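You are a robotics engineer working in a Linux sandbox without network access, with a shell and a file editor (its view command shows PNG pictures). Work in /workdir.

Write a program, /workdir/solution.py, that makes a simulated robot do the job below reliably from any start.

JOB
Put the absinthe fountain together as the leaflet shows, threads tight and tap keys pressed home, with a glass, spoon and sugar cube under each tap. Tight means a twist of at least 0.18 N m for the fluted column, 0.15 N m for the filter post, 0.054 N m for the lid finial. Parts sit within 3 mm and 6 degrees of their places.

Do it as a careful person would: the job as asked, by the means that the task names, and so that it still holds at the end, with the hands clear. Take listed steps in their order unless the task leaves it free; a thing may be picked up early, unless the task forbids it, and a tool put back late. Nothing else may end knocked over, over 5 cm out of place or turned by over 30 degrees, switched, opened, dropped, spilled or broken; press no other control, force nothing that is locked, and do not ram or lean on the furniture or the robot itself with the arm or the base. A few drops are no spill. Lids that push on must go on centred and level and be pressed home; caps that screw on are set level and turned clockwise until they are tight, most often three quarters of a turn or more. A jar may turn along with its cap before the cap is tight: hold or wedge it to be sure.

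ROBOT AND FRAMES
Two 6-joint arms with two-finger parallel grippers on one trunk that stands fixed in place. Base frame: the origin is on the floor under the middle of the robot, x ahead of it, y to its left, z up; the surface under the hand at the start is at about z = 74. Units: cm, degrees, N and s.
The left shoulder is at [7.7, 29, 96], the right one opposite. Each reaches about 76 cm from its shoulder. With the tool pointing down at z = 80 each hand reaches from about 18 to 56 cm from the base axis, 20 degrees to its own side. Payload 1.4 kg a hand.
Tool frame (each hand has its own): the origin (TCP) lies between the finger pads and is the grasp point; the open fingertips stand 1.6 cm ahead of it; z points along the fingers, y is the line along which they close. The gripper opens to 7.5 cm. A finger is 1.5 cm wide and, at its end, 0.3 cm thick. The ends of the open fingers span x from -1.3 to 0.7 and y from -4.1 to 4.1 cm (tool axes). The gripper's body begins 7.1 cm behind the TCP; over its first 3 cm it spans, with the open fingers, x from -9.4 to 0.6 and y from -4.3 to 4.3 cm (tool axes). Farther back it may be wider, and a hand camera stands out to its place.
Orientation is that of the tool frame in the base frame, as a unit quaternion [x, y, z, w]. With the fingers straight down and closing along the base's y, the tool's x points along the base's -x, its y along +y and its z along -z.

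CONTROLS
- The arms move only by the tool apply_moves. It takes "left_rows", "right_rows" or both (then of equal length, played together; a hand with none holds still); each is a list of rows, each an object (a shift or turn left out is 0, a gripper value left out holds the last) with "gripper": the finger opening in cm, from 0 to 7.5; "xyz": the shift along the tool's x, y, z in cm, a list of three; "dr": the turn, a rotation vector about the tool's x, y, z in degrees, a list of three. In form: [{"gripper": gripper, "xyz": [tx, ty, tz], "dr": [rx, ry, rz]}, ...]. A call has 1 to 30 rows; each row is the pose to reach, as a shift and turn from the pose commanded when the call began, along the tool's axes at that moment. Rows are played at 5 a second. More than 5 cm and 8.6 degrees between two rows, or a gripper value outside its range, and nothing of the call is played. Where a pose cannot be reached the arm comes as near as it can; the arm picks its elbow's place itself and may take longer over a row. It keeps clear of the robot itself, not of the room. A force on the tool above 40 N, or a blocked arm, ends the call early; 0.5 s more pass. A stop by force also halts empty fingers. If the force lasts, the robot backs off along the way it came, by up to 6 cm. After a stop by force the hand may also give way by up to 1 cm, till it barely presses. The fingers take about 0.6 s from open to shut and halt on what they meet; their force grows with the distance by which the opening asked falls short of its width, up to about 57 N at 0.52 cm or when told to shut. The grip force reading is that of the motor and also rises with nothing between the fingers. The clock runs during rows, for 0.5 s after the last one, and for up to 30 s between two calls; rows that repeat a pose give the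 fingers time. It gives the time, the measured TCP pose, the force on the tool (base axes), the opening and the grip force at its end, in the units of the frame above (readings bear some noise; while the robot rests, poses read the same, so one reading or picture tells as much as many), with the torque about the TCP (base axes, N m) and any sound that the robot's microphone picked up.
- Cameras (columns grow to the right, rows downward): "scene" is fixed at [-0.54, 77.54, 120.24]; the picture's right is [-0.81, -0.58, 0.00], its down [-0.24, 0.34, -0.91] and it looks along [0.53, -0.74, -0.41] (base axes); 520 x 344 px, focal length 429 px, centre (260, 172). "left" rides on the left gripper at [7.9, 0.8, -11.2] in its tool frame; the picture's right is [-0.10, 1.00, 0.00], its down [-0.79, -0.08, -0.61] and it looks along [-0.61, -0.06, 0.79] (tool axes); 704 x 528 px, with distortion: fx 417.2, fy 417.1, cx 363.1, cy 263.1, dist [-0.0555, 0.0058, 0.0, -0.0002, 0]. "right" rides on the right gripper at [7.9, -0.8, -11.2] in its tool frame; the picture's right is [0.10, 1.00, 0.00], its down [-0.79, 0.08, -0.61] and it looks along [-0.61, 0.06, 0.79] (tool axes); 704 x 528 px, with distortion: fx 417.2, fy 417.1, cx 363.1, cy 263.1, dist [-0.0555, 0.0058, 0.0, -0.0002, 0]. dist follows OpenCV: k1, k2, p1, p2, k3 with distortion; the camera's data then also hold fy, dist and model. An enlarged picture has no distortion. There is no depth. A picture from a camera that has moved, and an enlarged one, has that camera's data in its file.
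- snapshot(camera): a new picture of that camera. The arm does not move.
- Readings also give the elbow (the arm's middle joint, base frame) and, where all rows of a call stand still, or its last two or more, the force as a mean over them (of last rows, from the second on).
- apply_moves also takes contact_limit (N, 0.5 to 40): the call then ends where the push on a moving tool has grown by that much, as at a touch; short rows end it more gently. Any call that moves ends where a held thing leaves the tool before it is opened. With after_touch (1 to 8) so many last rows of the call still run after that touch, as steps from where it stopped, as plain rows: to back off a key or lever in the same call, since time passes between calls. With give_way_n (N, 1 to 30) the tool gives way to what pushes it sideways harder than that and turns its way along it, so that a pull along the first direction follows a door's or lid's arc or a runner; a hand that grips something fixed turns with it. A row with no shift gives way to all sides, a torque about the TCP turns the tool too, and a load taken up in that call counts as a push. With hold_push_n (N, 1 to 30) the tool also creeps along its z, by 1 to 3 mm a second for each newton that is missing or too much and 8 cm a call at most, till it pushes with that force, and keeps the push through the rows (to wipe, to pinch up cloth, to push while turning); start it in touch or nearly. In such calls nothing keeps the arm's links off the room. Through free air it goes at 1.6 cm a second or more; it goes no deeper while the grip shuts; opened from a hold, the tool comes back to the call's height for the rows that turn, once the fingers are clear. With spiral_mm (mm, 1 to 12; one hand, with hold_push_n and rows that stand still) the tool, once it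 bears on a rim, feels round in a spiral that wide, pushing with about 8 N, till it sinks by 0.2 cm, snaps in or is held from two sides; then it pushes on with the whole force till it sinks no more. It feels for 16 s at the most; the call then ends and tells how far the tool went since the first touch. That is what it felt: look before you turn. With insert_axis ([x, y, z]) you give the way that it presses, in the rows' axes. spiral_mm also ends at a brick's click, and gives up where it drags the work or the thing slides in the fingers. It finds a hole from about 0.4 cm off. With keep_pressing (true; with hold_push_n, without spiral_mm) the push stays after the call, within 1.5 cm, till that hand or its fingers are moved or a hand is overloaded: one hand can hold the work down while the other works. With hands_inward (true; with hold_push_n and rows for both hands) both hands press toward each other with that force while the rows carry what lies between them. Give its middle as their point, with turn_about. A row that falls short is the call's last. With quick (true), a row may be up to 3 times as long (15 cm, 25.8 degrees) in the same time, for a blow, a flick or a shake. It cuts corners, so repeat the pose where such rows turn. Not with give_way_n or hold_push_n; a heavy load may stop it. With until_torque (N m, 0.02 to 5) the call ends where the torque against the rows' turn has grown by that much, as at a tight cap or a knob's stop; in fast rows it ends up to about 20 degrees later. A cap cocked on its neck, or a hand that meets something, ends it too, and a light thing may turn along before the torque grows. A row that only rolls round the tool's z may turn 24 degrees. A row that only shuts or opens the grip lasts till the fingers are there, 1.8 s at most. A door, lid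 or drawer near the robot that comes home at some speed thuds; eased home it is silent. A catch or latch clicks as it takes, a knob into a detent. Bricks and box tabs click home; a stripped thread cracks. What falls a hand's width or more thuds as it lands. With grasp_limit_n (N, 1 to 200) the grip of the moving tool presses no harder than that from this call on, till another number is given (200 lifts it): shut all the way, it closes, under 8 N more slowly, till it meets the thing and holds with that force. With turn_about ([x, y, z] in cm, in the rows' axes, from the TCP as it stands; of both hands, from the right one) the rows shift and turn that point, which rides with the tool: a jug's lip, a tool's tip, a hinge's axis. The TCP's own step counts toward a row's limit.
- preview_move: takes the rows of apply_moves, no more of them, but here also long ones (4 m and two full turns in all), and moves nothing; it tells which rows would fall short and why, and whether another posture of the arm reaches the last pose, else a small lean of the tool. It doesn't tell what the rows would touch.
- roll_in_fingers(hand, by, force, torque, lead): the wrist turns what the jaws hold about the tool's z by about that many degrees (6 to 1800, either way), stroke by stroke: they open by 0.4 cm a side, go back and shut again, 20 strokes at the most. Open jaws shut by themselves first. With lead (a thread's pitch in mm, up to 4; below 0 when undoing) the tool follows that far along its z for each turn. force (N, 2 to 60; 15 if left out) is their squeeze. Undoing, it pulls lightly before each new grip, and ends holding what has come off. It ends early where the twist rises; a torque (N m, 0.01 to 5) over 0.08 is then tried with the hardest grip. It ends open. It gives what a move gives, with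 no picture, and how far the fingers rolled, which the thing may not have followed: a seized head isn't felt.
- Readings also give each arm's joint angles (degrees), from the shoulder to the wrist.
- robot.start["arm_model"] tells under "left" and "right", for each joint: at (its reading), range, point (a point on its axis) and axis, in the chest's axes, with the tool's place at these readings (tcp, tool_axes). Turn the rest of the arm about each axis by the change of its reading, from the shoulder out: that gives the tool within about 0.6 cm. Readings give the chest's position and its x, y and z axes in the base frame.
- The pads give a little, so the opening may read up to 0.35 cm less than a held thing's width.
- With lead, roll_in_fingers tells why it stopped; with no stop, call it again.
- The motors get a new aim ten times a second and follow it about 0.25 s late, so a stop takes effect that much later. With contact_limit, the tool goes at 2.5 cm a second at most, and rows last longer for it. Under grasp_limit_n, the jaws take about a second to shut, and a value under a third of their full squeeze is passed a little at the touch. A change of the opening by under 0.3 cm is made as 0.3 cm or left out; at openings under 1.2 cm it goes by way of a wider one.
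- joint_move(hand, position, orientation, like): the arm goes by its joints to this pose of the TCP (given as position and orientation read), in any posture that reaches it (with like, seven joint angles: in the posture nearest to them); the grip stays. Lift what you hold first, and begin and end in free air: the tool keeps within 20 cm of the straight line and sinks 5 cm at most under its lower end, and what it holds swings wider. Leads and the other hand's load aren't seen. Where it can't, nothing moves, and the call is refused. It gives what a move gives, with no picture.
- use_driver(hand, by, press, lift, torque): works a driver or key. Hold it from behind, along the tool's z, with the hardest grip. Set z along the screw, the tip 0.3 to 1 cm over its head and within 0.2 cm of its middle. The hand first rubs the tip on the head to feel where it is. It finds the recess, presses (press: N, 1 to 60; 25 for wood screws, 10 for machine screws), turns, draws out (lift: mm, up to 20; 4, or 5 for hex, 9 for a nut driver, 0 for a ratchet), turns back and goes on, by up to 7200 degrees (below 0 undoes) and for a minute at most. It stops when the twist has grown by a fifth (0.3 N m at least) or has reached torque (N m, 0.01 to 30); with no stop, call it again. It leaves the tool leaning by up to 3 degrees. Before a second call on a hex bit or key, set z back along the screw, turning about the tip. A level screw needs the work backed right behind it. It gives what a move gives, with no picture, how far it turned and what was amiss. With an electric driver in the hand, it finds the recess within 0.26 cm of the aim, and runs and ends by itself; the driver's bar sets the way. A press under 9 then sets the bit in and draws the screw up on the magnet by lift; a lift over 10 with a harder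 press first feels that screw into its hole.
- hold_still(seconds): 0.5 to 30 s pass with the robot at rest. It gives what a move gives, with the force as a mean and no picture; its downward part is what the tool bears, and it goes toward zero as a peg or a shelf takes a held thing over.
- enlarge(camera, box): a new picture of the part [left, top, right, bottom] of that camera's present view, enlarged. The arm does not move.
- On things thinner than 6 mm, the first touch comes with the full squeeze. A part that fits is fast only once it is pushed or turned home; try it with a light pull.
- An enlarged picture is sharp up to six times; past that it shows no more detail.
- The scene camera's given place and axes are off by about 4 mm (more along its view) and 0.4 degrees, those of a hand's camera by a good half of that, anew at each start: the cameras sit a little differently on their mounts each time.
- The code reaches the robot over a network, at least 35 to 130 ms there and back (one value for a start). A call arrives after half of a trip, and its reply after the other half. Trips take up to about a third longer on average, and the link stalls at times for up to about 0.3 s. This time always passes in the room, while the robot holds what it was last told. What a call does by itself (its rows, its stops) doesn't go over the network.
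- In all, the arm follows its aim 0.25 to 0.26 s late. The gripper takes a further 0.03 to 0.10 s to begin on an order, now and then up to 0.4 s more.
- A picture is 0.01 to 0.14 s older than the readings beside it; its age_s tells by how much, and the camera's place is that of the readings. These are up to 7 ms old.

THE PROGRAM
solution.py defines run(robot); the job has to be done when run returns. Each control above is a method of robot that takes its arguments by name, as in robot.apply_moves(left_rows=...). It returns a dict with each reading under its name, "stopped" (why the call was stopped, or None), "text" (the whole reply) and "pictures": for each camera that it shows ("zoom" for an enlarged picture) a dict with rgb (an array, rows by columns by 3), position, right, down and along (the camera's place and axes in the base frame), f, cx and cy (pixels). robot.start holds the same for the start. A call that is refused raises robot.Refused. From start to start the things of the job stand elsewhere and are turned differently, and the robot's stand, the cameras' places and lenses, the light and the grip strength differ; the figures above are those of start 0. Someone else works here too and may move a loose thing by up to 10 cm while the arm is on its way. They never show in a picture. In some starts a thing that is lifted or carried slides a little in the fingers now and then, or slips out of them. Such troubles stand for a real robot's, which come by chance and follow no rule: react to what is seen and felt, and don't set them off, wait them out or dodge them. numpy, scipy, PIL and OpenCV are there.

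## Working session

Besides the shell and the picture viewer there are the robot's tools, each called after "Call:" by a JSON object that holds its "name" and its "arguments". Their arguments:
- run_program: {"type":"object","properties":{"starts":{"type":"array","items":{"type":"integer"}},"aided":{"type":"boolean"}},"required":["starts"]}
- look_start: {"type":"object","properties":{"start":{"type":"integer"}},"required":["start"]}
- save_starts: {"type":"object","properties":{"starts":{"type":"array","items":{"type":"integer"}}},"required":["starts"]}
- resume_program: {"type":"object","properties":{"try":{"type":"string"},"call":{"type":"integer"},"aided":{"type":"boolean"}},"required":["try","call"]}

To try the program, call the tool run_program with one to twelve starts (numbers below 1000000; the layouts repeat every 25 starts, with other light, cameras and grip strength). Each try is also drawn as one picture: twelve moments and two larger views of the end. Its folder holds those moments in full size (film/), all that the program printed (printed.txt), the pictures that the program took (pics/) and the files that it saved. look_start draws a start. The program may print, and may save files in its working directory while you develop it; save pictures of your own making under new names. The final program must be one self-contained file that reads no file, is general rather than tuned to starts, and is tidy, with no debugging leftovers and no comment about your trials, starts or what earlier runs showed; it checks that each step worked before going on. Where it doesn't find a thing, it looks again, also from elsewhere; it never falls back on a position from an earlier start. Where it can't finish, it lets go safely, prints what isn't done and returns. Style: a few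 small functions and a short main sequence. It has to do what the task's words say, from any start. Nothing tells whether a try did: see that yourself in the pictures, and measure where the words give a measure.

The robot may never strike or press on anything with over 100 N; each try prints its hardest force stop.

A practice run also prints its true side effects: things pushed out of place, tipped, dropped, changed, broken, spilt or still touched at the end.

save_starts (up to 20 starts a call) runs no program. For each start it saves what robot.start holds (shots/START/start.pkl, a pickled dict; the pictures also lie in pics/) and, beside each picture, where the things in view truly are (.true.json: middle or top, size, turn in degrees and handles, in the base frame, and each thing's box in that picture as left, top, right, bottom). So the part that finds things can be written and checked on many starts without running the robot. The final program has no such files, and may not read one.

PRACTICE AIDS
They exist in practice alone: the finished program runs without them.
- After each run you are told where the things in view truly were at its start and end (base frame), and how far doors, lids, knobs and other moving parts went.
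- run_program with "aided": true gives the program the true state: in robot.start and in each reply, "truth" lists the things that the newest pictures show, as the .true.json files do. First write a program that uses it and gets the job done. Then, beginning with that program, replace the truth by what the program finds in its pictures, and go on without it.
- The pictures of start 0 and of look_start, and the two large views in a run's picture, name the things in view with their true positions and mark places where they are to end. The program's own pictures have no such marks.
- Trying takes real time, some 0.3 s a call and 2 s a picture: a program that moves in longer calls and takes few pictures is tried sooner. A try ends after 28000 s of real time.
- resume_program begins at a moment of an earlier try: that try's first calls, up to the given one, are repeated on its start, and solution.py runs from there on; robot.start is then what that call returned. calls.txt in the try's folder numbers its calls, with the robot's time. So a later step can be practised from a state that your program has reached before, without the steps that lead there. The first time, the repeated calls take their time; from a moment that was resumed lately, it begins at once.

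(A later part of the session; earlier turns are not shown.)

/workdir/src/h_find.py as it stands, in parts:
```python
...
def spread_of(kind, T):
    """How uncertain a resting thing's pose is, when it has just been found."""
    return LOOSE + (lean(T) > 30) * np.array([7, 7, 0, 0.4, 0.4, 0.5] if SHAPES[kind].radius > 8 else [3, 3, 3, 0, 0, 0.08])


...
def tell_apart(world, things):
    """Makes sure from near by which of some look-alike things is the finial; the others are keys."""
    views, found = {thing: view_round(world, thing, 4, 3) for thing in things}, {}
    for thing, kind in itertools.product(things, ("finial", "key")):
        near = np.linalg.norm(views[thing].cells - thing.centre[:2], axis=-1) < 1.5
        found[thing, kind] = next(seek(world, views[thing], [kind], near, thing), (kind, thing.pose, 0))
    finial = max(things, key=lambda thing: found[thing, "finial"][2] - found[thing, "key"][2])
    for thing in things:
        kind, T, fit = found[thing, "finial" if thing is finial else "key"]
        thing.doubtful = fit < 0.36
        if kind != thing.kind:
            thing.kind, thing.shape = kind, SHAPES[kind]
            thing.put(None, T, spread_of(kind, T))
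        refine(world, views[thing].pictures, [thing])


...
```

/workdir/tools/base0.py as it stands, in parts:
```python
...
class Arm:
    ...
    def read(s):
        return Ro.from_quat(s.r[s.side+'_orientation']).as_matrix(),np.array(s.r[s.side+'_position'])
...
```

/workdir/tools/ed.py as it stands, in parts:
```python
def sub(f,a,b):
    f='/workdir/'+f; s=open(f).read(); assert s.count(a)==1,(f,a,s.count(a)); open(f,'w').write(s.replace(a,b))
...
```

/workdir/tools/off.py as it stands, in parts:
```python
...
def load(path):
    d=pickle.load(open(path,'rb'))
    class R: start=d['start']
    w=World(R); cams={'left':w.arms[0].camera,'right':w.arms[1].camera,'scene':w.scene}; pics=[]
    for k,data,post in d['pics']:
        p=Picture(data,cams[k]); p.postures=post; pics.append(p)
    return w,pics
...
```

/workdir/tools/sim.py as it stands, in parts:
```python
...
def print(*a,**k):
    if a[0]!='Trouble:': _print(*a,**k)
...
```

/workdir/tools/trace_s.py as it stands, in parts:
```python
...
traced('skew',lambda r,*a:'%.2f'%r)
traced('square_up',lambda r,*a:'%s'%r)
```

```bash
cd /workdir; export OMP_NUM_THREADS=1 OPENBLAS_NUM_THREADS=1; python3 - <<'EOF'
exec(open('/workdir/tools/ed.py').read())
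sub('src/h_find.py','''        kind, T, fit = found[thing, "finial" if thing is finial else "key"]
        thing.doubtful = fit < 0.36
        if kind != thing.kind:
            thing.kind, thing.shape = kind, SHAPES[kind]
            thing.put(None, T, spread_of(kind, T))
''','''        kind, T, fit = found[thing, "finial" if thing is finial else "key"]
        thing.kind, thing.shape, thing.doubtful = kind, SHAPES[kind], fit < 0.36
        thing.put(None, T, spread_of(kind, T))
''')
EOF
cat > tmp/pl.py <<'EOF'
import json,glob
for s in range(20):
    for c in ['scene','left','right']:
        try: th=json.load(open(f'/workdir/shots/{s}/pics/000_{c}.true.json'))['things']
        except Exception as e: continue
        p=[t for t in th if 'plinth' in t['name']]
        if p: print(s,p[0]['centre'][:2],p[0]['yaw'],end=' | '); break
EOF
python3 tmp/pl.py; echo; V=1 timeout 500 python3 tools/sim.py 8 2>&1 | tail -40 | cut -c1-200 | tr '\n' ' '
```

```text
0 [54.0, 7.0] -90.0 | 1 [59.9, -19.1] -91.0 | 2 [49.0, 2.0] -90.0 | 3 [48.2, -2.8] -84.0 | 4 [39.0, -3.0] -90.0 | 5 [44.0, 2.0] -90.0 | 6 [39.0, -8.0] -90.0 | 7 [44.0, 7.0] -90.0 | 8 [65.3, 0.4] 113.0 | 9 [53.5, 3.6] -91.0 | 10 [47.4, -1.6] -86.0 | 11 [59.3, -3.7] -94.0 | 12 [49.0, 7.0] -90.0 | 13 [56.5, -13.7] 90.0 | 14 [41.4, 6.9] -95.0 | 15 [43.3, -7.3] -89.0 | 16 [44.8, 4.6] -90.0 | 17 [44.0, 2.0] -90.0 | 18 [49.0, 2.0] -90.0 | 19 [44.0, -8.0] -90.0 | 
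!!  found no way to move the key next_move ; !!  found no way to move the key next_move ; !!  found no way to move the key next_move ; !!  found no way to move the key next_move ; foot:l38/-1 colu:r30/-0 knop:r40/-2 !! knop:r40/-2 found no way to move the crosspiece next_move ; !! knop:r40/-2 found no way to move the crosspiece next_move ; !! knop:r40/-2 found no way to move the crosspiece next_move ; !! knop:r40/-2 found no way to move the crosspiece next_move ; !! knop:r40/-2 found no way to move the crosspiece next_move ; !! knop:r40/-2 found no way to move the crosspiece next_move ; !! knop:r40/-2 found no way to move the crosspiece next_move ; !! knop:r40/-2 found no way to move the crosspiece next_move ; !! knop:r40/-2 found no way to move the crosspiece next_move ; !! knop:r40/-2 found no way to move the crosspiece next_move ; !! knop:r40/-2 found no way to move the crosspiece next_move ; !! knop:r40/-2 found no way to move the crosspiece next_move ; !! knop:r40/-2 found no way to move the crosspiece next_move ; !! knop:r40/-2 found no way to move the crosspiece next_move ; !! knop:r40/-2 found no way to move the crosspiece next_move ; !! knop:r40/-2 found no way to move the crosspiece next_move ; 8 FAILED gave up on the crosspiece 29s !!  found no way to move the key next_move ;x4 foot:l38/-1 colu:r30/-0 knop:r40/-2 !! knop:r40/-2 found no way to move the crosspiece next_move ;x16 
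```

```bash
cd /workdir
cat solution.py; cp -r src /tmp/src_c14b; pgrep -fa python | head
```

```text
exec(open('/workdir/tools/dev.py').read())
run=guard(whole)
```

Call:
{"name": "run_program", "arguments": {"starts": [75,78,79,84,86,88,89,90,91,92,93,94], "aided": true}}

```text
start 75: the program ran to its end; ended at 2550 s after 1381 calls; force stops 0; side effects: af stool tipped; picture: runs/047_start75/film.png
truly, at the start (base frame, cm): marble plinth middle [54.0, 7.0, 76.5], turned -90.0 degrees; bell foot middle [43.0, 9.7, 75.1], turned 174.0 degrees; green knop middle [65.6, 1.1, 74.8], turned 30.0 degrees; tap crosspiece middle [33.5, 8.0, 75.5], turned 76.0 degrees; rubber gasket middle [42.3, -1.2, 75.6], turned -101.0 degrees; fountain bowl middle [69.8, 25.1, 78.5], turned 88.0 degrees; domed lid middle [48.4, 39.9, 76.2], turned 90.0 degrees; pewter saucer middle [37.9, -9.8, 74.7], turned 92.0 degrees; absinthe glass middle [61.0, -21.5, 79.2], turned 178.0 degrees; slotted spoon middle [34.7, -26.3, 75.6], turned -86.0 degrees; sugar cube middle [44.7, 15.4, 74.7], turned 108.0 degrees; pewter saucer middle [70.6, -23.9, 74.7], turned -114.0 degrees; absinthe glass middle [68.4, -6.5, 79.2], turned 103.0 degrees; slotted spoon middle [40.1, -25.9, 75.6], turned -86.0 degrees; sugar cube middle [66.1, 11.7, 74.7], turned -121.0 degrees; fluted column middle [37.0, 41.2, 84.6], turned -90.0 degrees
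truly, at the end (base frame, cm): marble plinth middle [54.1, 7.0, 76.5], turned -90.0 degrees; bell foot middle [54.0, 6.9, 76.7], turned 169.0 degrees; green knop middle [54.1, 7.0, 89.4], turned 16.0 degrees; tap crosspiece middle [54.1, 7.0, 91.7], turned 90.0 degrees; rubber gasket middle [54.1, 6.9, 93.4], turned -86.0 degrees; fountain bowl middle [54.0, 6.9, 98.2], turned 62.0 degrees; domed lid middle [54.1, 6.9, 104.2], turned 44.0 degrees; pewter saucer middle [54.0, 17.0, 75.8], turned 128.0 degrees; absinthe glass middle [54.1, -3.1, 80.6], turned -161.0 degrees; slotted spoon middle [51.3, -3.0, 86.0], turned -180.0 degrees; sugar cube middle [54.0, 17.1, 86.8], turned -178.0 degrees; pewter saucer middle [54.1, -3.1, 75.8], turned -111.0 degrees; absinthe glass middle [54.0, 17.0, 80.6], turned 107.0 degrees; slotted spoon middle [51.3, 16.9, 86.0], turned -180.0 degrees; sugar cube middle [54.2, -3.1, 86.8], turned -91.0 degrees; fluted column middle [54.1, 7.0, 86.6], turned -145.0 degrees
END []
{'the crosspiece is not where it should be': 1, 'a thing slipped from the fingers': 1, 'the glass is not where it should be': 1}
calls 1381 pics 432 real 3459 robot 3267 cpu 173 mem 327

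start 78: the program ran to its end; ended at 2203 s after 1153 calls; force stops 0; side effects: none; picture: runs/047_start78/film.png
truly, at the start (base frame, cm): marble plinth middle [48.2, -2.8, 76.5], turned -84.0 degrees; bell foot middle [46.9, 18.9, 75.1], turned 115.0 degrees; green knop middle [37.3, 8.5, 74.8], turned 140.0 degrees; tap crosspiece middle [31.0, -3.0, 75.5], turned -90.0 degrees; rubber gasket middle [36.9, -10.0, 75.6], turned -86.0 degrees; fountain bowl middle [58.2, 22.5, 78.5], turned 175.0 degrees; domed lid middle [42.3, 30.0, 76.2], turned -173.0 degrees; pewter saucer middle [45.2, -38.7, 74.7], turned -1.0 degrees; absinthe glass middle [61.9, -31.1, 79.2], turned 45.0 degrees; slotted spoon middle [28.6, -35.5, 75.6], turned -90.0 degrees; sugar cube middle [38.1, -21.0, 74.7], turned -87.0 degrees; pewter saucer middle [48.4, -23.5, 74.7], turned -174.0 degrees; absinthe glass middle [62.3, -9.1, 79.2], turned -130.0 degrees; slotted spoon middle [34.0, -35.5, 75.6], turned -90.0 degrees; sugar cube middle [66.8, -17.3, 74.7], turned -28.0 degrees; fluted column middle [30.6, 30.5, 84.6], turned -94.0 degrees
truly, at the end (base frame, cm): marble plinth middle [48.3, -2.8, 76.5], turned -84.0 degrees; bell foot middle [48.3, -2.8, 76.7], turned 91.0 degrees; green knop middle [48.3, -2.9, 89.4], turned 124.0 degrees; tap crosspiece middle [48.3, -2.8, 91.7], turned -82.0 degrees; rubber gasket middle [48.4, -2.9, 93.4], turned -64.0 degrees; fountain bowl middle [48.3, -2.9, 98.2], turned 147.0 degrees; domed lid middle [48.3, -2.9, 104.2], turned 164.0 degrees; pewter saucer middle [49.2, -12.9, 75.8], turned -16.0 degrees; absinthe glass middle [49.4, -12.9, 80.6], turned 68.0 degrees; slotted spoon middle [46.6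, -13.1, 86.0], turned -174.0 degrees; sugar cube middle [49.2, -12.8, 86.8], turned -84.0 degrees; pewter saucer middle [47.4, 7.2, 75.8], turned 146.0 degrees; absinthe glass middle [47.4, 7.1, 80.6], turned -178.0 degrees; slotted spoon middle [44.5, 6.8, 86.0], turned -175.0 degrees; sugar cube middle [47.3, 7.1, 86.8], turned -85.0 degrees; fluted column middle [48.3, -2.8, 86.6], turned -97.0 degrees
END []
{'a thing slipped from the fingers': 1}
calls 1153 pics 354 real 3499 robot 3004 cpu 126 mem 325

start 79: the program ran to its end; ended at 2206 s after 1153 calls; force stops 0; side effects: none; picture: runs/047_start79/film.png
truly, at the start (base frame, cm): marble plinth middle [39.0, -3.0, 76.5], turned -90.0 degrees; bell foot middle [30.8, 21.7, 75.1], turned 19.0 degrees; green knop middle [27.0, -0.8, 74.8], turned -75.0 degrees; tap crosspiece middle [19.9, -2.9, 75.5], turned 94.0 degrees; rubber gasket middle [29.4, -12.3, 75.6], turned -101.0 degrees; fountain bowl middle [60.4, 12.8, 78.5], turned -166.0 degrees; domed lid middle [56.9, 26.9, 76.2], turned 38.0 degrees; pewter saucer middle [34.5, -30.8, 74.7], turned -4.0 degrees; absinthe glass middle [45.7, -31.5, 79.2], turned 155.0 degrees; slotted spoon middle [19.8, -30.8, 75.6], turned -91.0 degrees; sugar cube middle [40.0, -24.7, 74.7], turned 147.0 degrees; pewter saucer middle [34.1, -39.7, 74.7], turned -55.0 degrees; absinthe glass middle [45.5, -41.7, 79.2], turned 143.0 degrees; slotted spoon middle [25.2, -30.9, 75.6], turned -91.0 degrees; sugar cube middle [27.5, 13.5, 74.7], turned 78.0 degrees; fluted column middle [18.2, 32.4, 84.6], turned -84.0 degrees
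truly, at the end (base frame, cm): marble plinth middle [39.0, -3.0, 76.5], turned -90.0 degrees; bell foot middle [39.0, -3.1, 76.7], turned -12.0 degrees; green knop middle [39.0, -3.1, 89.4], turned 173.0 degrees; tap crosspiece middle [39.0, -3.0, 91.7], turned 92.0 degrees; rubber gasket middle [39.0, -3.0, 93.4], turned -85.0 degrees; fountain bowl middle [38.9, -3.1, 98.2], turned 166.0 degrees; domed lid middle [38.9, -2.9, 104.2], turned -66.0 degrees; pewter saucer middle [38.9, 7.0, 75.9], turned -26.0 degrees; absinthe glass middle [39.1, 6.9, 80.7], turned 173.0 degrees; slotted spoon middle [36.3, -13.0, 86.0], turned 180.0 degrees; sugar cube middle [39.0, -13.1, 86.8], turned 89.0 degrees; pewter saucer middle [38.9, -13.1, 75.8], turned -81.0 degrees; absinthe glass middle [39.0, -13.0, 80.6], turned -112.0 degrees; slotted spoon middle [36.5, 6.9, 86.2], turned -180.0 degrees; sugar cube middle [39.2, 7.0, 86.9], turned -178.0 degrees; fluted column middle [39.0, -3.0, 86.6], turned -171.0 degrees
END []
{'a thing slipped from the fingers': 1}
calls 1153 pics 348 real 3190 robot 2883 cpu 165 mem 322

start 84: the program ran to its end; ended at 2456 s after 1381 calls; force stops 0; side effects: none; picture: runs/047_start84/film.png
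truly, at the start (base frame, cm): marble plinth middle [53.5, 3.6, 76.5], turned -91.0 degrees; bell foot middle [72.0, 31.6, 75.1], turned -55.0 degrees; green knop middle [67.3, 4.7, 74.8], turned 146.0 degrees; tap crosspiece middle [32.3, 1.1, 75.5], turned 101.0 degrees; rubber gasket middle [42.9, 4.1, 75.6], turned -103.0 degrees; fountain bowl middle [70.8, 19.2, 78.5], turned 177.0 degrees; domed lid middle [50.7, 29.9, 76.2], turned 162.0 degrees; pewter saucer middle [65.3, -5.0, 74.7], turned -22.0 degrees; absinthe glass middle [55.3, -17.1, 79.2], turned 163.0 degrees; slotted spoon middle [37.5, -26.9, 75.6], turned -89.0 degrees; sugar cube middle [44.9, -6.0, 74.7], turned -63.0 degrees; pewter saucer middle [55.9, -30.3, 74.7], turned 83.0 degrees; absinthe glass middle [67.7, -28.9, 79.2], turned 121.0 degrees; slotted spoon middle [42.9, -26.8, 75.6], turned -89.0 degrees; sugar cube middle [40.9, -16.3, 74.7], turned 12.0 degrees; fluted column middle [37.8, 35.6, 84.6], turned -89.0 degrees
truly, at the end (base frame, cm): marble plinth middle [53.5, 3.6, 76.5], turned -91.0 degrees; bell foot middle [53.4, 3.6, 76.7], turned -87.0 degrees; green knop middle [53.4, 3.6, 89.4], turned 134.0 degrees; tap crosspiece middle [53.5, 3.6, 91.7], turned 89.0 degrees; rubber gasket middle [53.4, 3.7, 93.4], turned -67.0 degrees; fountain bowl middle [53.5, 3.5, 98.2], turned 150.0 degrees; domed lid middle [53.5, 3.4, 104.2], turned 119.0 degrees; pewter saucer middle [53.7, 13.6, 75.8], turned -29.0 degrees; absinthe glass middle [53.7, 13.5, 80.6], turned 147.0 degrees; slotted spoon middle [50.6, -6.4, 86.0], turned 179.0 degrees; sugar cube middle [53.7, 13.6, 86.8], turned -1.0 degrees; pewter saucer middle [53.4, -6.4, 75.8], turned 69.0 degrees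; absinthe glass middle [53.3, -6.4, 80.6], turned 146.0 degrees; slotted spoon middle [50.9, 13.6, 86.0], turned 179.0 degrees; sugar cube middle [53.2, -6.3, 86.8], turned -2.0 degrees; fluted column middle [53.5, 3.6, 86.6], turned -141.0 degrees
END []
{'the post is not where it should be': 1, 'missed the key': 4}
calls 1381 pics 420 real 3634 robot 3177 cpu 161 mem 326

start 86: the program ran to its end; ended at 2286 s after 1296 calls; force stops 0; side effects: none; picture: runs/047_start86/film.png
truly, at the start (base frame, cm): marble plinth middle [59.3, -3.7, 76.5], turned -94.0 degrees; bell foot middle [52.3, 18.3, 75.1], turned -94.0 degrees; green knop middle [31.2, 6.3, 74.8], turned -70.0 degrees; tap crosspiece middle [33.2, -10.1, 75.5], turned -77.0 degrees; rubber gasket middle [44.9, -10.0, 75.6], turned -69.0 degrees; fountain bowl middle [70.1, 23.4, 78.5], turned 54.0 degrees; domed lid middle [51.6, 31.5, 76.2], turned 2.0 degrees; pewter saucer middle [46.6, -21.7, 74.7], turned 175.0 degrees; absinthe glass middle [52.1, -32.5, 79.2], turned 94.0 degrees; slotted spoon middle [33.9, -33.5, 75.6], turned -86.0 degrees; sugar cube middle [60.2, -44.3, 74.7], turned -53.0 degrees; pewter saucer middle [47.8, -40.6, 74.7], turned -179.0 degrees; absinthe glass middle [63.7, -37.2, 79.2], turned -63.0 degrees; slotted spoon middle [39.2, -33.1, 75.6], turned -86.0 degrees; sugar cube middle [68.9, -8.2, 74.7], turned -125.0 degrees; fluted column middle [36.7, 28.4, 84.6], turned -92.0 degrees
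truly, at the end (base frame, cm): marble plinth middle [59.3, -3.7, 76.5], turned -94.0 degrees; bell foot middle [59.3, -3.6, 76.7], turned -108.0 degrees; green knop middle [59.3, -3.7, 89.4], turned -108.0 degrees; tap crosspiece middle [59.3, -3.7, 91.7], turned -96.0 degrees; rubber gasket middle [59.3, -3.8, 93.4], turned -70.0 degrees; fountain bowl middle [59.3, -3.7, 98.2], turned 13.0 degrees; domed lid middle [59.3, -3.7, 104.2], turned -42.0 degrees; pewter saucer middle [60.0, 6.3, 75.8], turned -139.0 degrees; absinthe glass middle [60.1, 6.3, 80.6], turned 123.0 degrees; slotted spoon middle [55.8, -13.5, 86.0], turned 176.0 degrees; sugar cube middle [58.4, -13.6, 86.8], turned -4.0 degrees; pewter saucer middle [58.5, -13.8, 75.8], turned -141.0 degrees; absinthe glass middle [58.5, -13.8, 80.6], turned -42.0 degrees; slotted spoon middle [57.4, 6.5, 86.0], turned 176.0 degrees; sugar cube middle [60.0, 6.2, 86.8], turned -93.0 degrees; fluted column middle [59.3, -3.7, 86.6], turned -138.0 degrees
END []
{}
calls 1296 pics 385 real 3319 robot 3115 cpu 119 mem 327

start 88: the program ran to its end; ended at 2253 s after 1305 calls; force stops 0; side effects: none; picture: runs/047_start88/film.png
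truly, at the start (base frame, cm): marble plinth middle [56.5, -13.7, 76.5], turned 90.0 degrees; bell foot middle [51.1, 6.8, 75.1], turned -83.0 degrees; green knop middle [45.8, -1.1, 74.8], turned 16.0 degrees; tap crosspiece middle [30.3, -10.0, 75.5], turned -104.0 degrees; rubber gasket middle [46.4, -20.4, 75.6], turned -60.0 degrees; fountain bowl middle [79.1, 10.6, 78.5], turned 99.0 degrees; domed lid middle [51.9, 20.0, 76.2], turned -87.0 degrees; pewter saucer middle [54.4, -34.4, 74.7], turned -81.0 degrees; absinthe glass middle [66.9, -40.6, 79.2], turned -168.0 degrees; slotted spoon middle [32.8, -40.0, 75.6], turned -96.0 degrees; sugar cube middle [38.8, -12.2, 74.7], turned -62.0 degrees; pewter saucer middle [50.9, -43.9, 74.7], turned -152.0 degrees; absinthe glass middle [67.9, -22.5, 79.2], turned 116.0 degrees; slotted spoon middle [38.1, -40.6, 75.6], turned -96.0 degrees; sugar cube middle [32.1, -26.7, 74.7], turned -1.0 degrees; fluted column middle [37.0, 21.2, 84.6], turned -90.0 degrees
truly, at the end (base frame, cm): marble plinth middle [56.5, -13.7, 76.5], turned 90.0 degrees; bell foot middle [56.5, -13.7, 76.7], turned -105.0 degrees; green knop middle [56.5, -13.7, 89.4], turned -7.0 degrees; tap crosspiece middle [56.5, -13.7, 91.7], turned -90.0 degrees; rubber gasket middle [56.5, -13.7, 93.4], turned -44.0 degrees; fountain bowl middle [56.5, -13.7, 98.2], turned 53.0 degrees; domed lid middle [56.5, -13.7, 104.2], turned -132.0 degrees; pewter saucer middle [56.5, -3.8, 75.8], turned -78.0 degrees; absinthe glass middle [56.5, -23.8, 80.6], turned -151.0 degrees; slotted spoon middle [53.7, -23.7, 86.0], turned 180.0 degrees; sugar cube middle [56.5, -3.7, 86.8], turned -2.0 degrees; pewter saucer middle [56.5, -23.6,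 75.8], turned -85.0 degrees; absinthe glass middle [56.6, -3.8, 80.6], turned 46.0 degrees; slotted spoon middle [53.8, -3.7, 86.0], turned -180.0 degrees; sugar cube middle [56.4, -23.7, 86.8], turned -90.0 degrees; fluted column middle [56.5, -13.7, 86.6], turned -149.0 degrees
END []
{'the glass is not where it should be': 1}
calls 1305 pics 405 real 3313 robot 2985 cpu 127 mem 325

start 89: the program ran to its end; ended at 2373 s after 1254 calls; force stops 0; side effects: none; picture: runs/047_start89/film.png
truly, at the start (base frame, cm): marble plinth middle [41.4, 6.9, 76.5], turned -95.0 degrees; bell foot middle [28.8, 27.2, 75.1], turned -89.0 degrees; green knop middle [49.1, 29.9, 74.8], turned 27.0 degrees; tap crosspiece middle [21.0, 7.0, 75.5], turned -90.0 degrees; rubber gasket middle [30.6, 0.6, 75.6], turned -81.0 degrees; fountain bowl middle [62.0, 22.6, 78.5], turned -81.0 degrees; domed lid middle [33.0, 37.1, 76.2], turned -84.0 degrees; pewter saucer middle [53.5, 6.9, 74.7], turned -163.0 degrees; absinthe glass middle [46.7, -15.7, 79.2], turned 126.0 degrees; sugar cube middle [26.3, 16.2, 74.7], turned 146.0 degrees; pewter saucer middle [35.7, -25.8, 74.7], turned 83.0 degrees; absinthe glass middle [51.1, -32.7, 79.2], turned -40.0 degrees; slotted spoon middle [24.3, -23.2, 75.6], turned -96.0 degrees; sugar cube middle [28.5, -4.8, 74.7], turned 72.0 degrees; fluted column middle [19.1, 37.3, 84.6], turned -83.0 degrees; filter post middle [59.1, 33.0, 75.2], turned -178.0 degrees
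truly, at the end (base frame, cm): marble plinth middle [41.3, 6.9, 76.5], turned -95.0 degrees; bell foot middle [41.4, 6.9, 76.7], turned -53.0 degrees; green knop middle [41.3, 6.9, 89.4], turned -9.0 degrees; tap crosspiece middle [41.4, 6.9, 91.7], turned -95.0 degrees; rubber gasket middle [41.4, 6.8, 93.4], turned -52.0 degrees; fountain bowl middle [41.4, 6.7, 98.2], turned -107.0 degrees; domed lid middle [41.3, 6.8, 104.2], turned -85.0 degrees; pewter saucer middle [42.3, 16.9, 75.8], turned -128.0 degrees; absinthe glass middle [42.4, 16.9, 80.6], turned 90.0 degrees; slotted spoon middle [37.6, -2.9, 86.0], turned 174.0 degrees; sugar cube middle [42.4, 16.8, 86.8], turned 176.0 degrees; pewter saucer middle [40.4, -3.0, 75.8], turned 79.0 degrees; absinthe glass middle [40.3, -3.1, 80.6], turned -19.0 degrees; slotted spoon middle [39.8, 17.1, 86.0], turned 175.0 degrees; sugar cube middle [40.3, -3.1, 86.8], turned -6.0 degrees; fluted column middle [41.3, 6.9, 86.6], turned -115.0 degrees
END []
{}
calls 1254 pics 385 real 3335 robot 3137 cpu 146 mem 327

start 90: the program ran to its end; ended at 2567 s after 1309 calls; force stops 0; side effects: none; picture: runs/047_start90/film.png
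truly, at the start (base frame, cm): marble plinth middle [43.3, -7.2, 76.5], turned -89.0 degrees; bell foot middle [34.8, 12.5, 75.1], turned -90.0 degrees; green knop middle [58.4, -13.0, 74.8], turned 83.0 degrees; tap crosspiece middle [23.2, -10.0, 75.5], turned -92.0 degrees; rubber gasket middle [31.7, -4.0, 75.6], turned -103.0 degrees; fountain bowl middle [67.4, 13.2, 78.5], turned 40.0 degrees; domed lid middle [42.5, 24.0, 76.2], turned -89.0 degrees; pewter saucer middle [60.1, -23.5, 74.7], turned 150.0 degrees; absinthe glass middle [50.6, -33.3, 79.2], turned 95.0 degrees; slotted spoon middle [23.1, -34.8, 75.6], turned -90.0 degrees; sugar cube middle [34.8, 1.4, 74.7], turned -159.0 degrees; pewter saucer middle [41.2, -43.1, 74.7], turned -117.0 degrees; absinthe glass middle [53.8, -41.4, 79.2], turned 2.0 degrees; slotted spoon middle [28.5, -34.8, 75.6], turned -90.0 degrees; sugar cube middle [40.1, -27.5, 74.7], turned -119.0 degrees; fluted column middle [35.9, 26.7, 76.5], turned -87.0 degrees
truly, at the end (base frame, cm): marble plinth middle [43.4, -7.3, 76.5], turned -90.0 degrees; bell foot middle [43.3, -7.3, 76.7], turned -104.0 degrees; green knop middle [43.3, -7.3, 89.4], turned 103.0 degrees; tap crosspiece middle [43.4, -7.4, 91.7], turned -87.0 degrees; rubber gasket middle [43.3, -7.3, 93.4], turned -95.0 degrees; fountain bowl middle [43.3, -7.2, 98.2], turned 15.0 degrees; domed lid middle [43.2, -7.2, 104.2], turned -120.0 degrees; pewter saucer middle [43.3, 2.6, 75.8], turned -173.0 degrees; absinthe glass middle [43.3, 2.6, 80.6], turned 65.0 degrees; slotted spoon middle [40.7, -17.4, 86.0], turned -179.0 degrees; sugar cube middle [43.2, 2.6, 86.8], turned -89.0 degrees; pewter saucer middle [43.4, -17.3, 75.8], turned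 -130.0 degrees; absinthe glass middle [43.5, -17.4, 80.6], turned 69.0 degrees; slotted spoon middle [40.5, 2.5, 86.0], turned -179.0 degrees; sugar cube middle [43.4, -17.3, 86.8], turned 180.0 degrees; fluted column middle [43.4, -7.3, 86.6], turned -134.0 degrees
END []
{'a thing slipped from the fingers': 1}
calls 1309 pics 407 real 3530 robot 3204 cpu 195 mem 322

start 91: the program ran to its end; ended at 2335 s after 1232 calls; force stops 0; side effects: none; picture: runs/047_start91/film.png
truly, at the start (base frame, cm): marble plinth middle [44.8, 4.6, 76.5], turned -90.0 degrees; bell foot middle [56.1, 4.7, 75.1], turned 101.0 degrees; green knop middle [21.1, 18.7, 74.8], turned 34.0 degrees; tap crosspiece middle [20.7, 3.6, 75.5], turned 88.0 degrees; rubber gasket middle [27.2, -2.5, 75.6], turned -63.0 degrees; fountain bowl middle [66.0, 20.5, 78.5], turned 13.0 degrees; domed lid middle [38.4, 27.7, 76.2], turned 34.0 degrees; pewter saucer middle [57.8, -10.3, 74.7], turned -7.0 degrees; absinthe glass middle [57.8, -22.4, 79.2], turned 87.0 degrees; slotted spoon middle [26.7, -30.9, 75.6], turned -88.0 degrees; sugar cube middle [33.5, -17.6, 74.7], turned -9.0 degrees; pewter saucer middle [40.6, -17.8, 74.7], turned -53.0 degrees; absinthe glass middle [52.0, -31.6, 79.2], turned -133.0 degrees; slotted spoon middle [32.1, -30.7, 75.6], turned -88.0 degrees; sugar cube middle [57.0, -2.3, 74.7], turned -117.0 degrees; fluted column middle [27.5, 35.8, 84.6], turned -90.0 degrees
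truly, at the end (base frame, cm): marble plinth middle [44.7, 4.6, 76.5], turned -90.0 degrees; bell foot middle [44.6, 4.6, 76.7], turned 103.0 degrees; green knop middle [44.7, 4.6, 89.4], turned -90.0 degrees; tap crosspiece middle [44.7, 4.6, 91.7], turned 91.0 degrees; rubber gasket middle [44.7, 4.7, 93.4], turned -17.0 degrees; fountain bowl middle [44.7, 4.7, 98.2], turned -17.0 degrees; domed lid middle [44.6, 4.8, 104.2], turned -16.0 degrees; pewter saucer middle [44.7, 14.6, 75.8], turned -42.0 degrees; absinthe glass middle [44.7, 14.4, 80.6], turned 98.0 degrees; slotted spoon middle [26.7, -30.9, 75.6], turned -88.0 degrees; sugar cube middle [33.5, -17.6, 74.7], turned -9.0 degrees; pewter saucer middle [44.6, -5.3, 75.8], turned 4.0 degrees; absinthe glass middle [44.7, -5.3, 80.6], turned -115.0 degrees; slotted spoon middle [48.9, -6.1, 75.7], turned -137.0 degrees; sugar cube middle [57.0, -2.3, 74.7], turned -117.0 degrees; fluted column middle [44.7, 4.6, 86.6], turned 150.0 degrees
FAILED gave up on the spoon
{'a thing slipped from the fingers': 2, 'the saucer is not where it should be': 1, 'found no way to move the spoon': 14}
calls 1232 pics 388 real 3585 robot 3082 cpu 169 mem 325

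start 92: the program ran to its end; ended at 2394 s after 1302 calls; force stops 0; side effects: none; picture: runs/047_start92/film.png
truly, at the start (base frame, cm): marble plinth middle [44.0, 2.0, 76.5], turned -90.0 degrees; bell foot middle [34.7, 22.6, 75.1], turned -56.0 degrees; green knop middle [56.0, 1.0, 74.8], turned 161.0 degrees; tap crosspiece middle [23.6, 0.1, 75.5], turned -95.0 degrees; rubber gasket middle [33.9, -3.3, 75.6], turned -74.0 degrees; fountain bowl middle [56.3, 31.0, 78.5], turned 113.0 degrees; domed lid middle [43.0, 33.6, 76.2], turned -95.0 degrees; pewter saucer middle [40.3, -25.3, 74.7], turned 13.0 degrees; absinthe glass middle [53.9, -18.8, 79.2], turned 146.0 degrees; slotted spoon middle [24.2, -23.3, 75.6], turned -91.0 degrees; sugar cube middle [34.1, 2.9, 74.7], turned 49.0 degrees; pewter saucer middle [37.1, -36.4, 74.7], turned 34.0 degrees; absinthe glass middle [50.0, -32.3, 79.2], turned 34.0 degrees; slotted spoon middle [29.6, -23.3, 75.6], turned -91.0 degrees; sugar cube middle [53.8, -11.7, 74.7], turned 99.0 degrees; filter post middle [34.3, 10.5, 75.2], turned -102.0 degrees
truly, at the end (base frame, cm): marble plinth middle [44.0, 2.0, 76.5], turned -90.0 degrees; bell foot middle [44.1, 2.0, 76.7], turned -67.0 degrees; green knop middle [44.0, 2.0, 89.4], turned 174.0 degrees; tap crosspiece middle [44.1, 2.0, 91.7], turned -90.0 degrees; rubber gasket middle [44.0, 1.9, 93.4], turned -75.0 degrees; fountain bowl middle [44.0, 1.9, 98.2], turned 76.0 degrees; domed lid middle [44.0, 1.9, 104.2], turned -118.0 degrees; pewter saucer middle [44.0, 11.9, 75.8], turned 64.0 degrees; absinthe glass middle [43.9, 12.0, 80.6], turned 102.0 degrees; slotted spoon middle [41.3, -8.1, 86.0], turned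 -180.0 degrees; sugar cube middle [43.9, 12.0, 86.8], turned 4.0 degrees; pewter saucer middle [44.0, -8.1, 75.8], turned 17.0 degrees; absinthe glass middle [44.0, -8.1, 80.6], turned 60.0 degrees; slotted spoon middle [41.3, 11.9, 86.0], turned -180.0 degrees; sugar cube middle [44.0, -8.0, 86.8], turned -1.0 degrees; fluted column middle [44.0, 2.0, 86.6], turned -111.0 degrees
END []
{'the foot is not where it should be': 1}
calls 1302 pics 405 real 3515 robot 3106 cpu 152 mem 320

start 93: the program ran to its end; ended at 2479 s after 1328 calls; force stops 0; side effects: none; picture: runs/047_start93/film.png
truly, at the start (base frame, cm): marble plinth middle [49.0, 2.0, 76.5], turned -90.0 degrees; bell foot middle [58.3, 26.9, 75.1], turned -59.0 degrees; green knop middle [47.6, -17.3, 74.8], turned -111.0 degrees; tap crosspiece middle [29.4, -6.3, 75.5], turned -94.0 degrees; rubber gasket middle [38.8, -8.1, 75.6], turned -79.0 degrees; fountain bowl middle [75.0, 21.4, 78.5], turned 153.0 degrees; domed lid middle [45.3, 29.8, 76.2], turned 143.0 degrees; pewter saucer middle [55.1, -19.8, 74.7], turned 116.0 degrees; absinthe glass middle [61.4, -10.3, 79.2], turned -172.0 degrees; slotted spoon middle [28.5, -30.0, 75.6], turned -96.0 degrees; sugar cube middle [42.2, -20.1, 74.7], turned -174.0 degrees; pewter saucer middle [50.2, -34.0, 74.7], turned -41.0 degrees; absinthe glass middle [61.3, -31.2, 79.2], turned -119.0 degrees; slotted spoon middle [33.8, -30.5, 75.6], turned -96.0 degrees; sugar cube middle [62.5, -20.2, 74.7], turned 126.0 degrees; fluted column middle [32.4, 27.8, 84.6], turned -93.0 degrees
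truly, at the end (base frame, cm): marble plinth middle [49.0, 1.9, 76.5], turned -90.0 degrees; bell foot middle [49.0, 1.9, 76.7], turned -90.0 degrees; green knop middle [48.9, 1.9, 89.4], turned -94.0 degrees; tap crosspiece middle [48.9, 1.9, 91.7], turned -88.0 degrees; rubber gasket middle [49.0, 1.8, 93.4], turned -63.0 degrees; fountain bowl middle [49.0, 1.8, 98.2], turned 116.0 degrees; domed lid middle [49.1, 1.9, 104.2], turned 109.0 degrees; pewter saucer middle [48.9, 11.9, 75.8], turned 111.0 degrees; absinthe glass middle [48.9, 11.9, 80.6], turned 150.0 degrees; slotted spoon middle [46.3, -8.1, 86.0], turned -180.0 degrees; sugar cube middle [49.2, -8.1, 86.8], turned 180.0 degrees; pewter saucer middle [49.0, -8.1, 75.8], turned -47.0 degrees; absinthe glass middle [49.0, -8.1, 80.6], turned -93.0 degrees; slotted spoon middle [46.2, 11.8, 86.0], turned -180.0 degrees; sugar cube middle [49.1, 11.9, 86.8], turned 91.0 degrees; fluted column middle [49.0, 1.9, 86.6], turned -140.0 degrees
END []
{}
calls 1328 pics 413 real 3517 robot 3133 cpu 147 mem 321

start 94: the program ran to its end; ended at 2080 s after 1073 calls; force stops 0; side effects: none; picture: runs/047_start94/film.png
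truly, at the start (base frame, cm): marble plinth middle [44.0, -8.0, 76.5], turned -90.0 degrees; bell foot middle [41.5, 11.6, 75.1], turned 5.0 degrees; green knop middle [53.3, -8.6, 74.8], turned -132.0 degrees; tap crosspiece middle [23.8, -6.2, 75.5], turned -84.0 degrees; rubber gasket middle [32.2, -18.8, 75.6], turned -92.0 degrees; fountain bowl middle [58.8, 6.2, 78.5], turned -25.0 degrees; domed lid middle [47.4, 21.9, 76.2], turned 171.0 degrees; pewter saucer middle [55.9, -17.0, 74.7], turned 116.0 degrees; absinthe glass middle [45.0, -34.0, 79.2], turned 96.0 degrees; slotted spoon middle [23.1, -36.0, 75.6], turned -97.0 degrees; sugar cube middle [44.5, -25.9, 74.7], turned -128.0 degrees; pewter saucer middle [38.9, -44.7, 74.7], turned -174.0 degrees; absinthe glass middle [51.7, -44.0, 79.2], turned -178.0 degrees; slotted spoon middle [28.5, -36.7, 75.6], turned -97.0 degrees; sugar cube middle [49.6, -27.0, 74.7], turned -69.0 degrees; fluted column middle [26.3, 24.8, 84.6], turned -66.0 degrees
truly, at the end (base frame, cm): marble plinth middle [44.0, -8.0, 76.5], turned -90.0 degrees; bell foot middle [44.0, -8.1, 76.7], turned -10.0 degrees; green knop middle [43.9, -8.0, 89.4], turned 158.0 degrees; tap crosspiece middle [43.9, -8.0, 91.7], turned -89.0 degrees; rubber gasket middle [44.1, -8.0, 93.4], turned -77.0 degrees; fountain bowl middle [44.0, -7.9, 98.2], turned -44.0 degrees; domed lid middle [44.0, -7.8, 104.2], turned 132.0 degrees; pewter saucer middle [44.0, 1.9, 75.8], turned 55.0 degrees; absinthe glass middle [44.0, 1.9, 80.6], turned 130.0 degrees; slotted spoon middle [41.2, -18.0, 86.0], turned -180.0 degrees; sugar cube middle [43.9, 1.9, 86.8], turned -180.0 degrees; pewter saucer middle [44.0, -18.0, 75.8], turned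 -147.0 degrees; absinthe glass middle [44.1, -18.0, 80.6], turned -112.0 degrees; slotted spoon middle [41.3, 1.9, 86.0], turned -180.0 degrees; sugar cube middle [43.9, -18.0, 86.8], turned -90.0 degrees; fluted column middle [44.0, -8.0, 86.6], turned -163.0 degrees
END []
{'a place is out of reach': 1}
calls 1073 pics 335 real 2984 robot 2683 cpu 131 mem 313
```

```bash
cd /workdir
for s in 75 78 79 84 86 88 89 90 91 92 93 94; do echo "== $s: $(grep -E ' skew | square_up' runs/047_start$s/log.txt | sed 's/ skew//; s/square_up/SQ/' | tr '\n' ' ')"; done; for s in 75 78 79 84 86 88 89 90 91 92 93 94; do echo "== $s"; grep -E 'MISHAP' runs/047_start$s/log.txt | grep -v rolled | cut -c1-170 | uniq | head -6; done
```

```text
== 75: [440] 0.70 [440] SQ True [856] 2.87 [868] 2.75 [872] 2.52 [876] 1.72 [880] 0.90 [884] 0.09 [887] SQ False [890] -0.07 [890] SQ True 
== 78: [348] 0.19 [348] SQ True [640] 1.48 [640] SQ True 
== 79: [365] 0.13 [365] SQ True [723] 1.17 [723] SQ True 
== 84: [393] -0.61 [393] SQ True [749] -0.79 [749] SQ True 
== 86: [443] 0.03 [443] SQ True [778] -1.98 [778] SQ True 
== 88: [388] 0.20 [388] SQ True [734] 2.11 [749] 2.34 [753] 2.08 [757] 1.82 [761] 1.29 [765] 0.53 [768] SQ False [771] 0.37 [771] SQ True 
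== 89: [371] 0.23 [371] SQ True [677] 3.76 [690] 3.37 [694] 2.83 [698] 1.83 [702] 0.82 [706] 0.29 [709] SQ False [712] 0.23 [712] SQ True 
== 90: [383] -0.35 [383] SQ True [737] 0.90 [737] SQ True 
== 91: [425] 0.23 [425] SQ True [714] 3.33 [726] 3.03 [730] 2.64 [734] 0.77 [738] 0.06 [741] SQ False [744] 0.05 [744] SQ True 
== 92: [406] 0.33 [406] SQ True [751] 1.71 [764] 1.82 [768] 1.76 [772] 1.54 [776] 1.23 [780] 0.91 [784] 0.37 [787] SQ False [790] 0.32 [790] SQ True 
== 93: [428] 0.26 [428] SQ True [778] 1.19 [778] SQ True 
== 94: [330] -0.03 [330] SQ True [646] 0.45 [646] SQ True 
== 75
[313] MISHAP the crosspiece is not where it should be ['attempt', 'mount', 'mount', 'carry', 'pick', 'pick', 'reach_for', 'confirm']
[476] MISHAP a thing slipped from the fingers ['attempt', 'mount', 'mount', 'carry', 'deliver', 'insert', 'stage', 'approach', 'travel', 'follow_s', 'follow', 'follow', '
[1075] MISHAP the glass is not where it should be ['attempt', 'mount', 'mount', 'carry', 'deliver', 'confirm']
== 78
[715] MISHAP a thing slipped from the fingers ['attempt', 'mount', 'mount', 'carry', 'pick', 'pick', 'glide', 'glide', 'slide', 'follow_s', 'follow', 'follow', 'play']
== 79
[552] MISHAP a thing slipped from the fingers ['attempt', 'mount', 'mount', 'carry', 'pick', 'pick', 'glide', 'glide', 'slide', 'follow_s', 'follow', 'follow', 'play']
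== 84
[398] MISHAP the post is not where it should be ['attempt', 'mount', 'mount', 'carry', 'pick', 'pick', 'reach_for', 'confirm']
[759] MISHAP missed the key ['attempt', 'mount', 'mount', 'carry', 'pick', 'pick']
[792] MISHAP missed the key ['attempt', 'mount', 'mount', 'carry', 'pick', 'pick']
[827] MISHAP missed the key ['attempt', 'mount', 'mount', 'carry', 'pick', 'pick']
[860] MISHAP missed the key ['attempt', 'mount', 'mount', 'carry', 'pick', 'pick']
== 86
== 88
[1057] MISHAP the glass is not where it should be ['attempt', 'mount', 'mount', 'carry', 'pick', 'pick', 'reach_for', 'confirm']
== 89
== 90
[1062] MISHAP a thing slipped from the fingers ['attempt', 'mount', 'mount', 'carry', 'deliver', 'insert', 'stage', 'approach', 'travel', 'follow_s', 'follow', 'follow', 
== 91
[304] MISHAP a thing slipped from the fingers ['attempt', 'mount', 'mount', 'carry', 'deliver', 'insert', 'stage', 'approach', 'travel', 'follow_s', 'follow', 'follow', '
[928] MISHAP the saucer is not where it should be ['attempt', 'mount', 'mount', 'carry', 'pick', 'pick', 'reach_for', 'confirm']
[1177] MISHAP a thing slipped from the fingers ['attempt', 'mount', 'mount', 'carry', 'deliver', 'insert', 'stage', 'approach', 'travel', 'follow_s', 'follow', 'follow', 
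[1204] MISHAP found no way to move the spoon ['attempt', 'mount', 'mount', 'next_move']
[1206] MISHAP found no way to move the spoon ['attempt', 'mount', 'mount', 'next_move']
[1208] MISHAP found no way to move the spoon ['attempt', 'mount', 'mount', 'next_move']
== 92
[75] MISHAP the foot is not where it should be ['attempt', 'mount', 'mount', 'carry', 'pick', 'pick', 'reach_for', 'confirm']
== 93
== 94
[782] MISHAP a place is out of reach ['attempt', 'mount', 'mount', 'carry', 'deliver', 'draw_back', 'glide', 'slide']
```

```bash
cd /workdir; cat tools/seg.sh; grep -nE "next_move|MISHAP|find_again|carry " runs/047_start75/log.txt | cut -c1-150 | head -40
```

```text
#!/bin/bash
# seg.sh RUN from to [pattern to drop]
awk -F'[][]' -v a=$2 -v b=$3 '$2>=a && $2<=b' runs/$1/log.txt | grep -vE "${4:-TRUTH}" | cut -c1-${W:-120} | sed -E 's/  +/ /g; s/\[ /[/g'
50:[71] next_move sugar left fit pitch 46 merit -2.0 to [ 32. -14.  74.]
71:[91] carry sugar off [-0.11  0.16 -1.12  0.05  0.05  0.05]
72:[91] next_move sugar left fit pitch 46 merit -1.8 to [60. 32. 74.]
93:[111] carry sugar off [ 0.18 -0.61 -0.42  0.08  0.03 -0.05]
94:[111] next_move foot right fit pitch 55 merit -0.0 to goal
159:[145] carry foot off [ 0.19 -0.03  0.   -0.01  0.02  0.11]
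161:[146] next_move column left fit pitch 46 merit -0.1 to goal
213:[183] carry column off [ 0.16  0.11 -0.    0.02 -0.02  0.57]
288:[246] next_move glass right fit pitch 30 merit -1.8 to [ 46.   -14.    73.92]
310:[266] carry glass off [-0.09  0.2   0.    0.09  0.09  0.15]
312:[267] next_move knop right fit pitch 40 merit -1.2 to goal
401:[308] carry knop off [-0.29 -0.39 -0.    0.02 -0.04  0.02]
403:[309] next_move crosspiece left fit pitch 51 merit -0.5 to goal
408:[313] carry FAILED the crosspiece is not where it should be
425:[313] MISHAP the crosspiece is not where it should be ['attempt', 'mount', 'mount', 'carry', 'pick', 'pick', 'reach_for', 'confirm']
444:[336] find_again crosspiece at [39.44  6.   74.03] lean 0
445:[336] next_move crosspiece left fit pitch 51 merit 0.0 to goal
499:[371] carry crosspiece off [0.08 0.03 0.19 0.02 0.05 0.01]
501:[372] next_move gasket left fit pitch 51 merit -0.7 to goal
538:[399] carry gasket off [ 0.04 -0.05  0.   -0.    0.06 -0.  ]
540:[400] next_move bowl left fit pitch 36 merit -0.0 to goal
626:[437] carry bowl off [ 0.07 -0.01 -0.    0.    0.09  0.04]
638:[440] next_move post left move pitch 18 merit -5.0 to [44. -6. 74.]
660:[462] carry post off [ 0.    0.1   0.    0.   -0.26 -0.  ]
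662:[463] next_move post left fit pitch 51 merit -0.6 to goal
677:[476] carry FAILED a thing slipped from the fingers
694:[476] MISHAP a thing slipped from the fingers ['attempt', 'mount', 'mount', 'carry', 'deliver', 'insert', 'stage', 'approach', 'travel', 'follow_s
714:[502] find_again post at [38.13 -4.59 75.21] lean 89
715:[502] next_move post left move pitch 22 merit -2.3 to [44. -6. 74.]
738:[526] carry post off [ 0.01  0.09 -0.    0.09 -0.01 -0.02]
740:[527] next_move post left fit pitch 48 merit -0.4 to goal
778:[555] carry post off [0.17 0.15 0.   0.05 0.01 0.73]
877:[658] next_move lid left fit pitch 42 merit -0.0 to goal
977:[699] carry lid off [ 0.51  0.1   0.   -0.03  0.1   0.02]
979:[700] next_move finial right grab pitch 46 merit -4.5 to [34.79  0.65 75.32]
1002:[723] carry FAILED the finial may have rolled
1019:[723] MISHAP the finial may have rolled ['attempt', 'mount', 'mount', 'carry', 'deliver']
1039:[748] find_again finial at [34.15  0.09 75.37] lean 103
1040:[748] next_move finial right fit pitch -0 merit -0.5 to goal
1092:[785] carry finial off [-0.26  0.17 -0.    0.   -0.    0.32]
```

```bash
cd /workdir; W=170 tools/seg.sh 047_start75 455 486 "TRUTH|YAW"; ls runs/047_start75/ov | tr '\n' ' ' | grep -oE '04[5-9][0-9].jpg' | tr '\n' ' '; sed -n '470,478p' runs/047_start75/calls.txt | cut -c1-250
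```

```text
[456] travel left to [43. -5.38 83.23] miss [-0.04 0.06 -0.03] 0.3deg
[457] slide left miss [-0.02 -0.1 0.07] 0.4deg (0.2,) F[-1.4 1.5 1.8]
[459] grip left (3.4,) -> 3.40 0.0N
[460] slide left miss [-0.08 0.05 -0.05] 0.2deg (0.7,) F[1.1 -0.9 -1.7]
[462] see left post 0.66/0.69 n=172 shift [-0.24 -0.02 0.09] turn 0.0
[462] see right post 0.65/0.56 n=175 shift [-0.11 0.01 -0.08] turn 0.2
[462] carry post off [0. 0.1 0. 0. -0.26 -0. ]
[463] CHECKPOINT post
[463] next_move post left fit pitch 51 merit -0.6 to goal
[464] travel right to [52.07 -10.95 102.34] miss [0.29 -0.16 -0.18] 0.7deg
[466] travel left to [43.48 -5.81 85.55] miss [-0. 0. 0.05] 0.1deg
[467] see left post 0.72/0.64 n=157 shift [0.04 -0. -0.08] turn 0.1
[468] slide left miss [-0.06 0.06 -0.06] 0.3deg (1.0,) F[2.1 -2.9 0.9]
[469] see left post 0.69/0.63 n=205 shift [-0.04 -0.04 -0.04] turn 0.1
[470] slide left miss [0.01 0.1 0.06] 0.1deg (1.0,) F[0.2 -0.9 1.4]
[471] grip left (0, 30) -> 2.50 26.4N
[472] grip left (0,) -> 2.50 26.6N
[473] slide left miss [0.03 -0.05 -0.25] 0.0deg (0.5,) F[0.2 -0.8 -2. ]
[474] see left post 0.66/0.55 n=197 shift [0.05 -0.01 0.01] turn 0.3
[474] weight post 0.27 in hand off [-0.1 0.42 -0.13 -0.11 0.03 -0.07]
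[474] detour need 2.0 4
[475] TEXT stopped in row 7 (left hand): the held thing left the tool; the commanded pose is now the measured one
[476] travel FAILED a thing slipped from the fingers
[476] carry FAILED a thing slipped from the fingers
[476] MISHAP a thing slipped from the fingers ['attempt', 'mount', 'mount', 'carry', 'deliver', 'insert', 'stage', 'approach', 'travel', 'follow_s', 'follow', 'follow', '
[478] grip left (3.8,) -> 3.80 0.0N
[479] slide left miss [-0.02 -0.05 0.01] 0.1deg (0.7,) F[1. -1.9 -2. ]
[480] see scene plinth 0.70/0.70 n=250 shift [0.01 0. 0.06] turn 0.1
[481] see left plinth 0.71/0.66 n=91 shift [0.11 -0.02 -0.06] turn 0.2
[483] travel left to [24. 42. 103.] miss [0.02 -0.05 0.12] 0.3deg
[485] travel right to [24. -42. 103.] miss [-0.02 0.25 -0.04] 0.9deg
[486] travel right to [21.28 -18.12 97.9 ] miss [0.21 0.09 -0.21] 1.0deg
0454.jpg 0462.jpg 0467.jpg 0469.jpg 0474.jpg 0480.jpg 0481.jpg 470 844.1 s apply_moves
471 845.9 s apply_moves
472 846.7 s apply_moves
473 848.0 s apply_moves
474 848.1 s enlarge
475 851.4 s apply_moves
476 852.1 s joint_move
477 852.9 s apply_moves
478 854.1 s apply_moves
```

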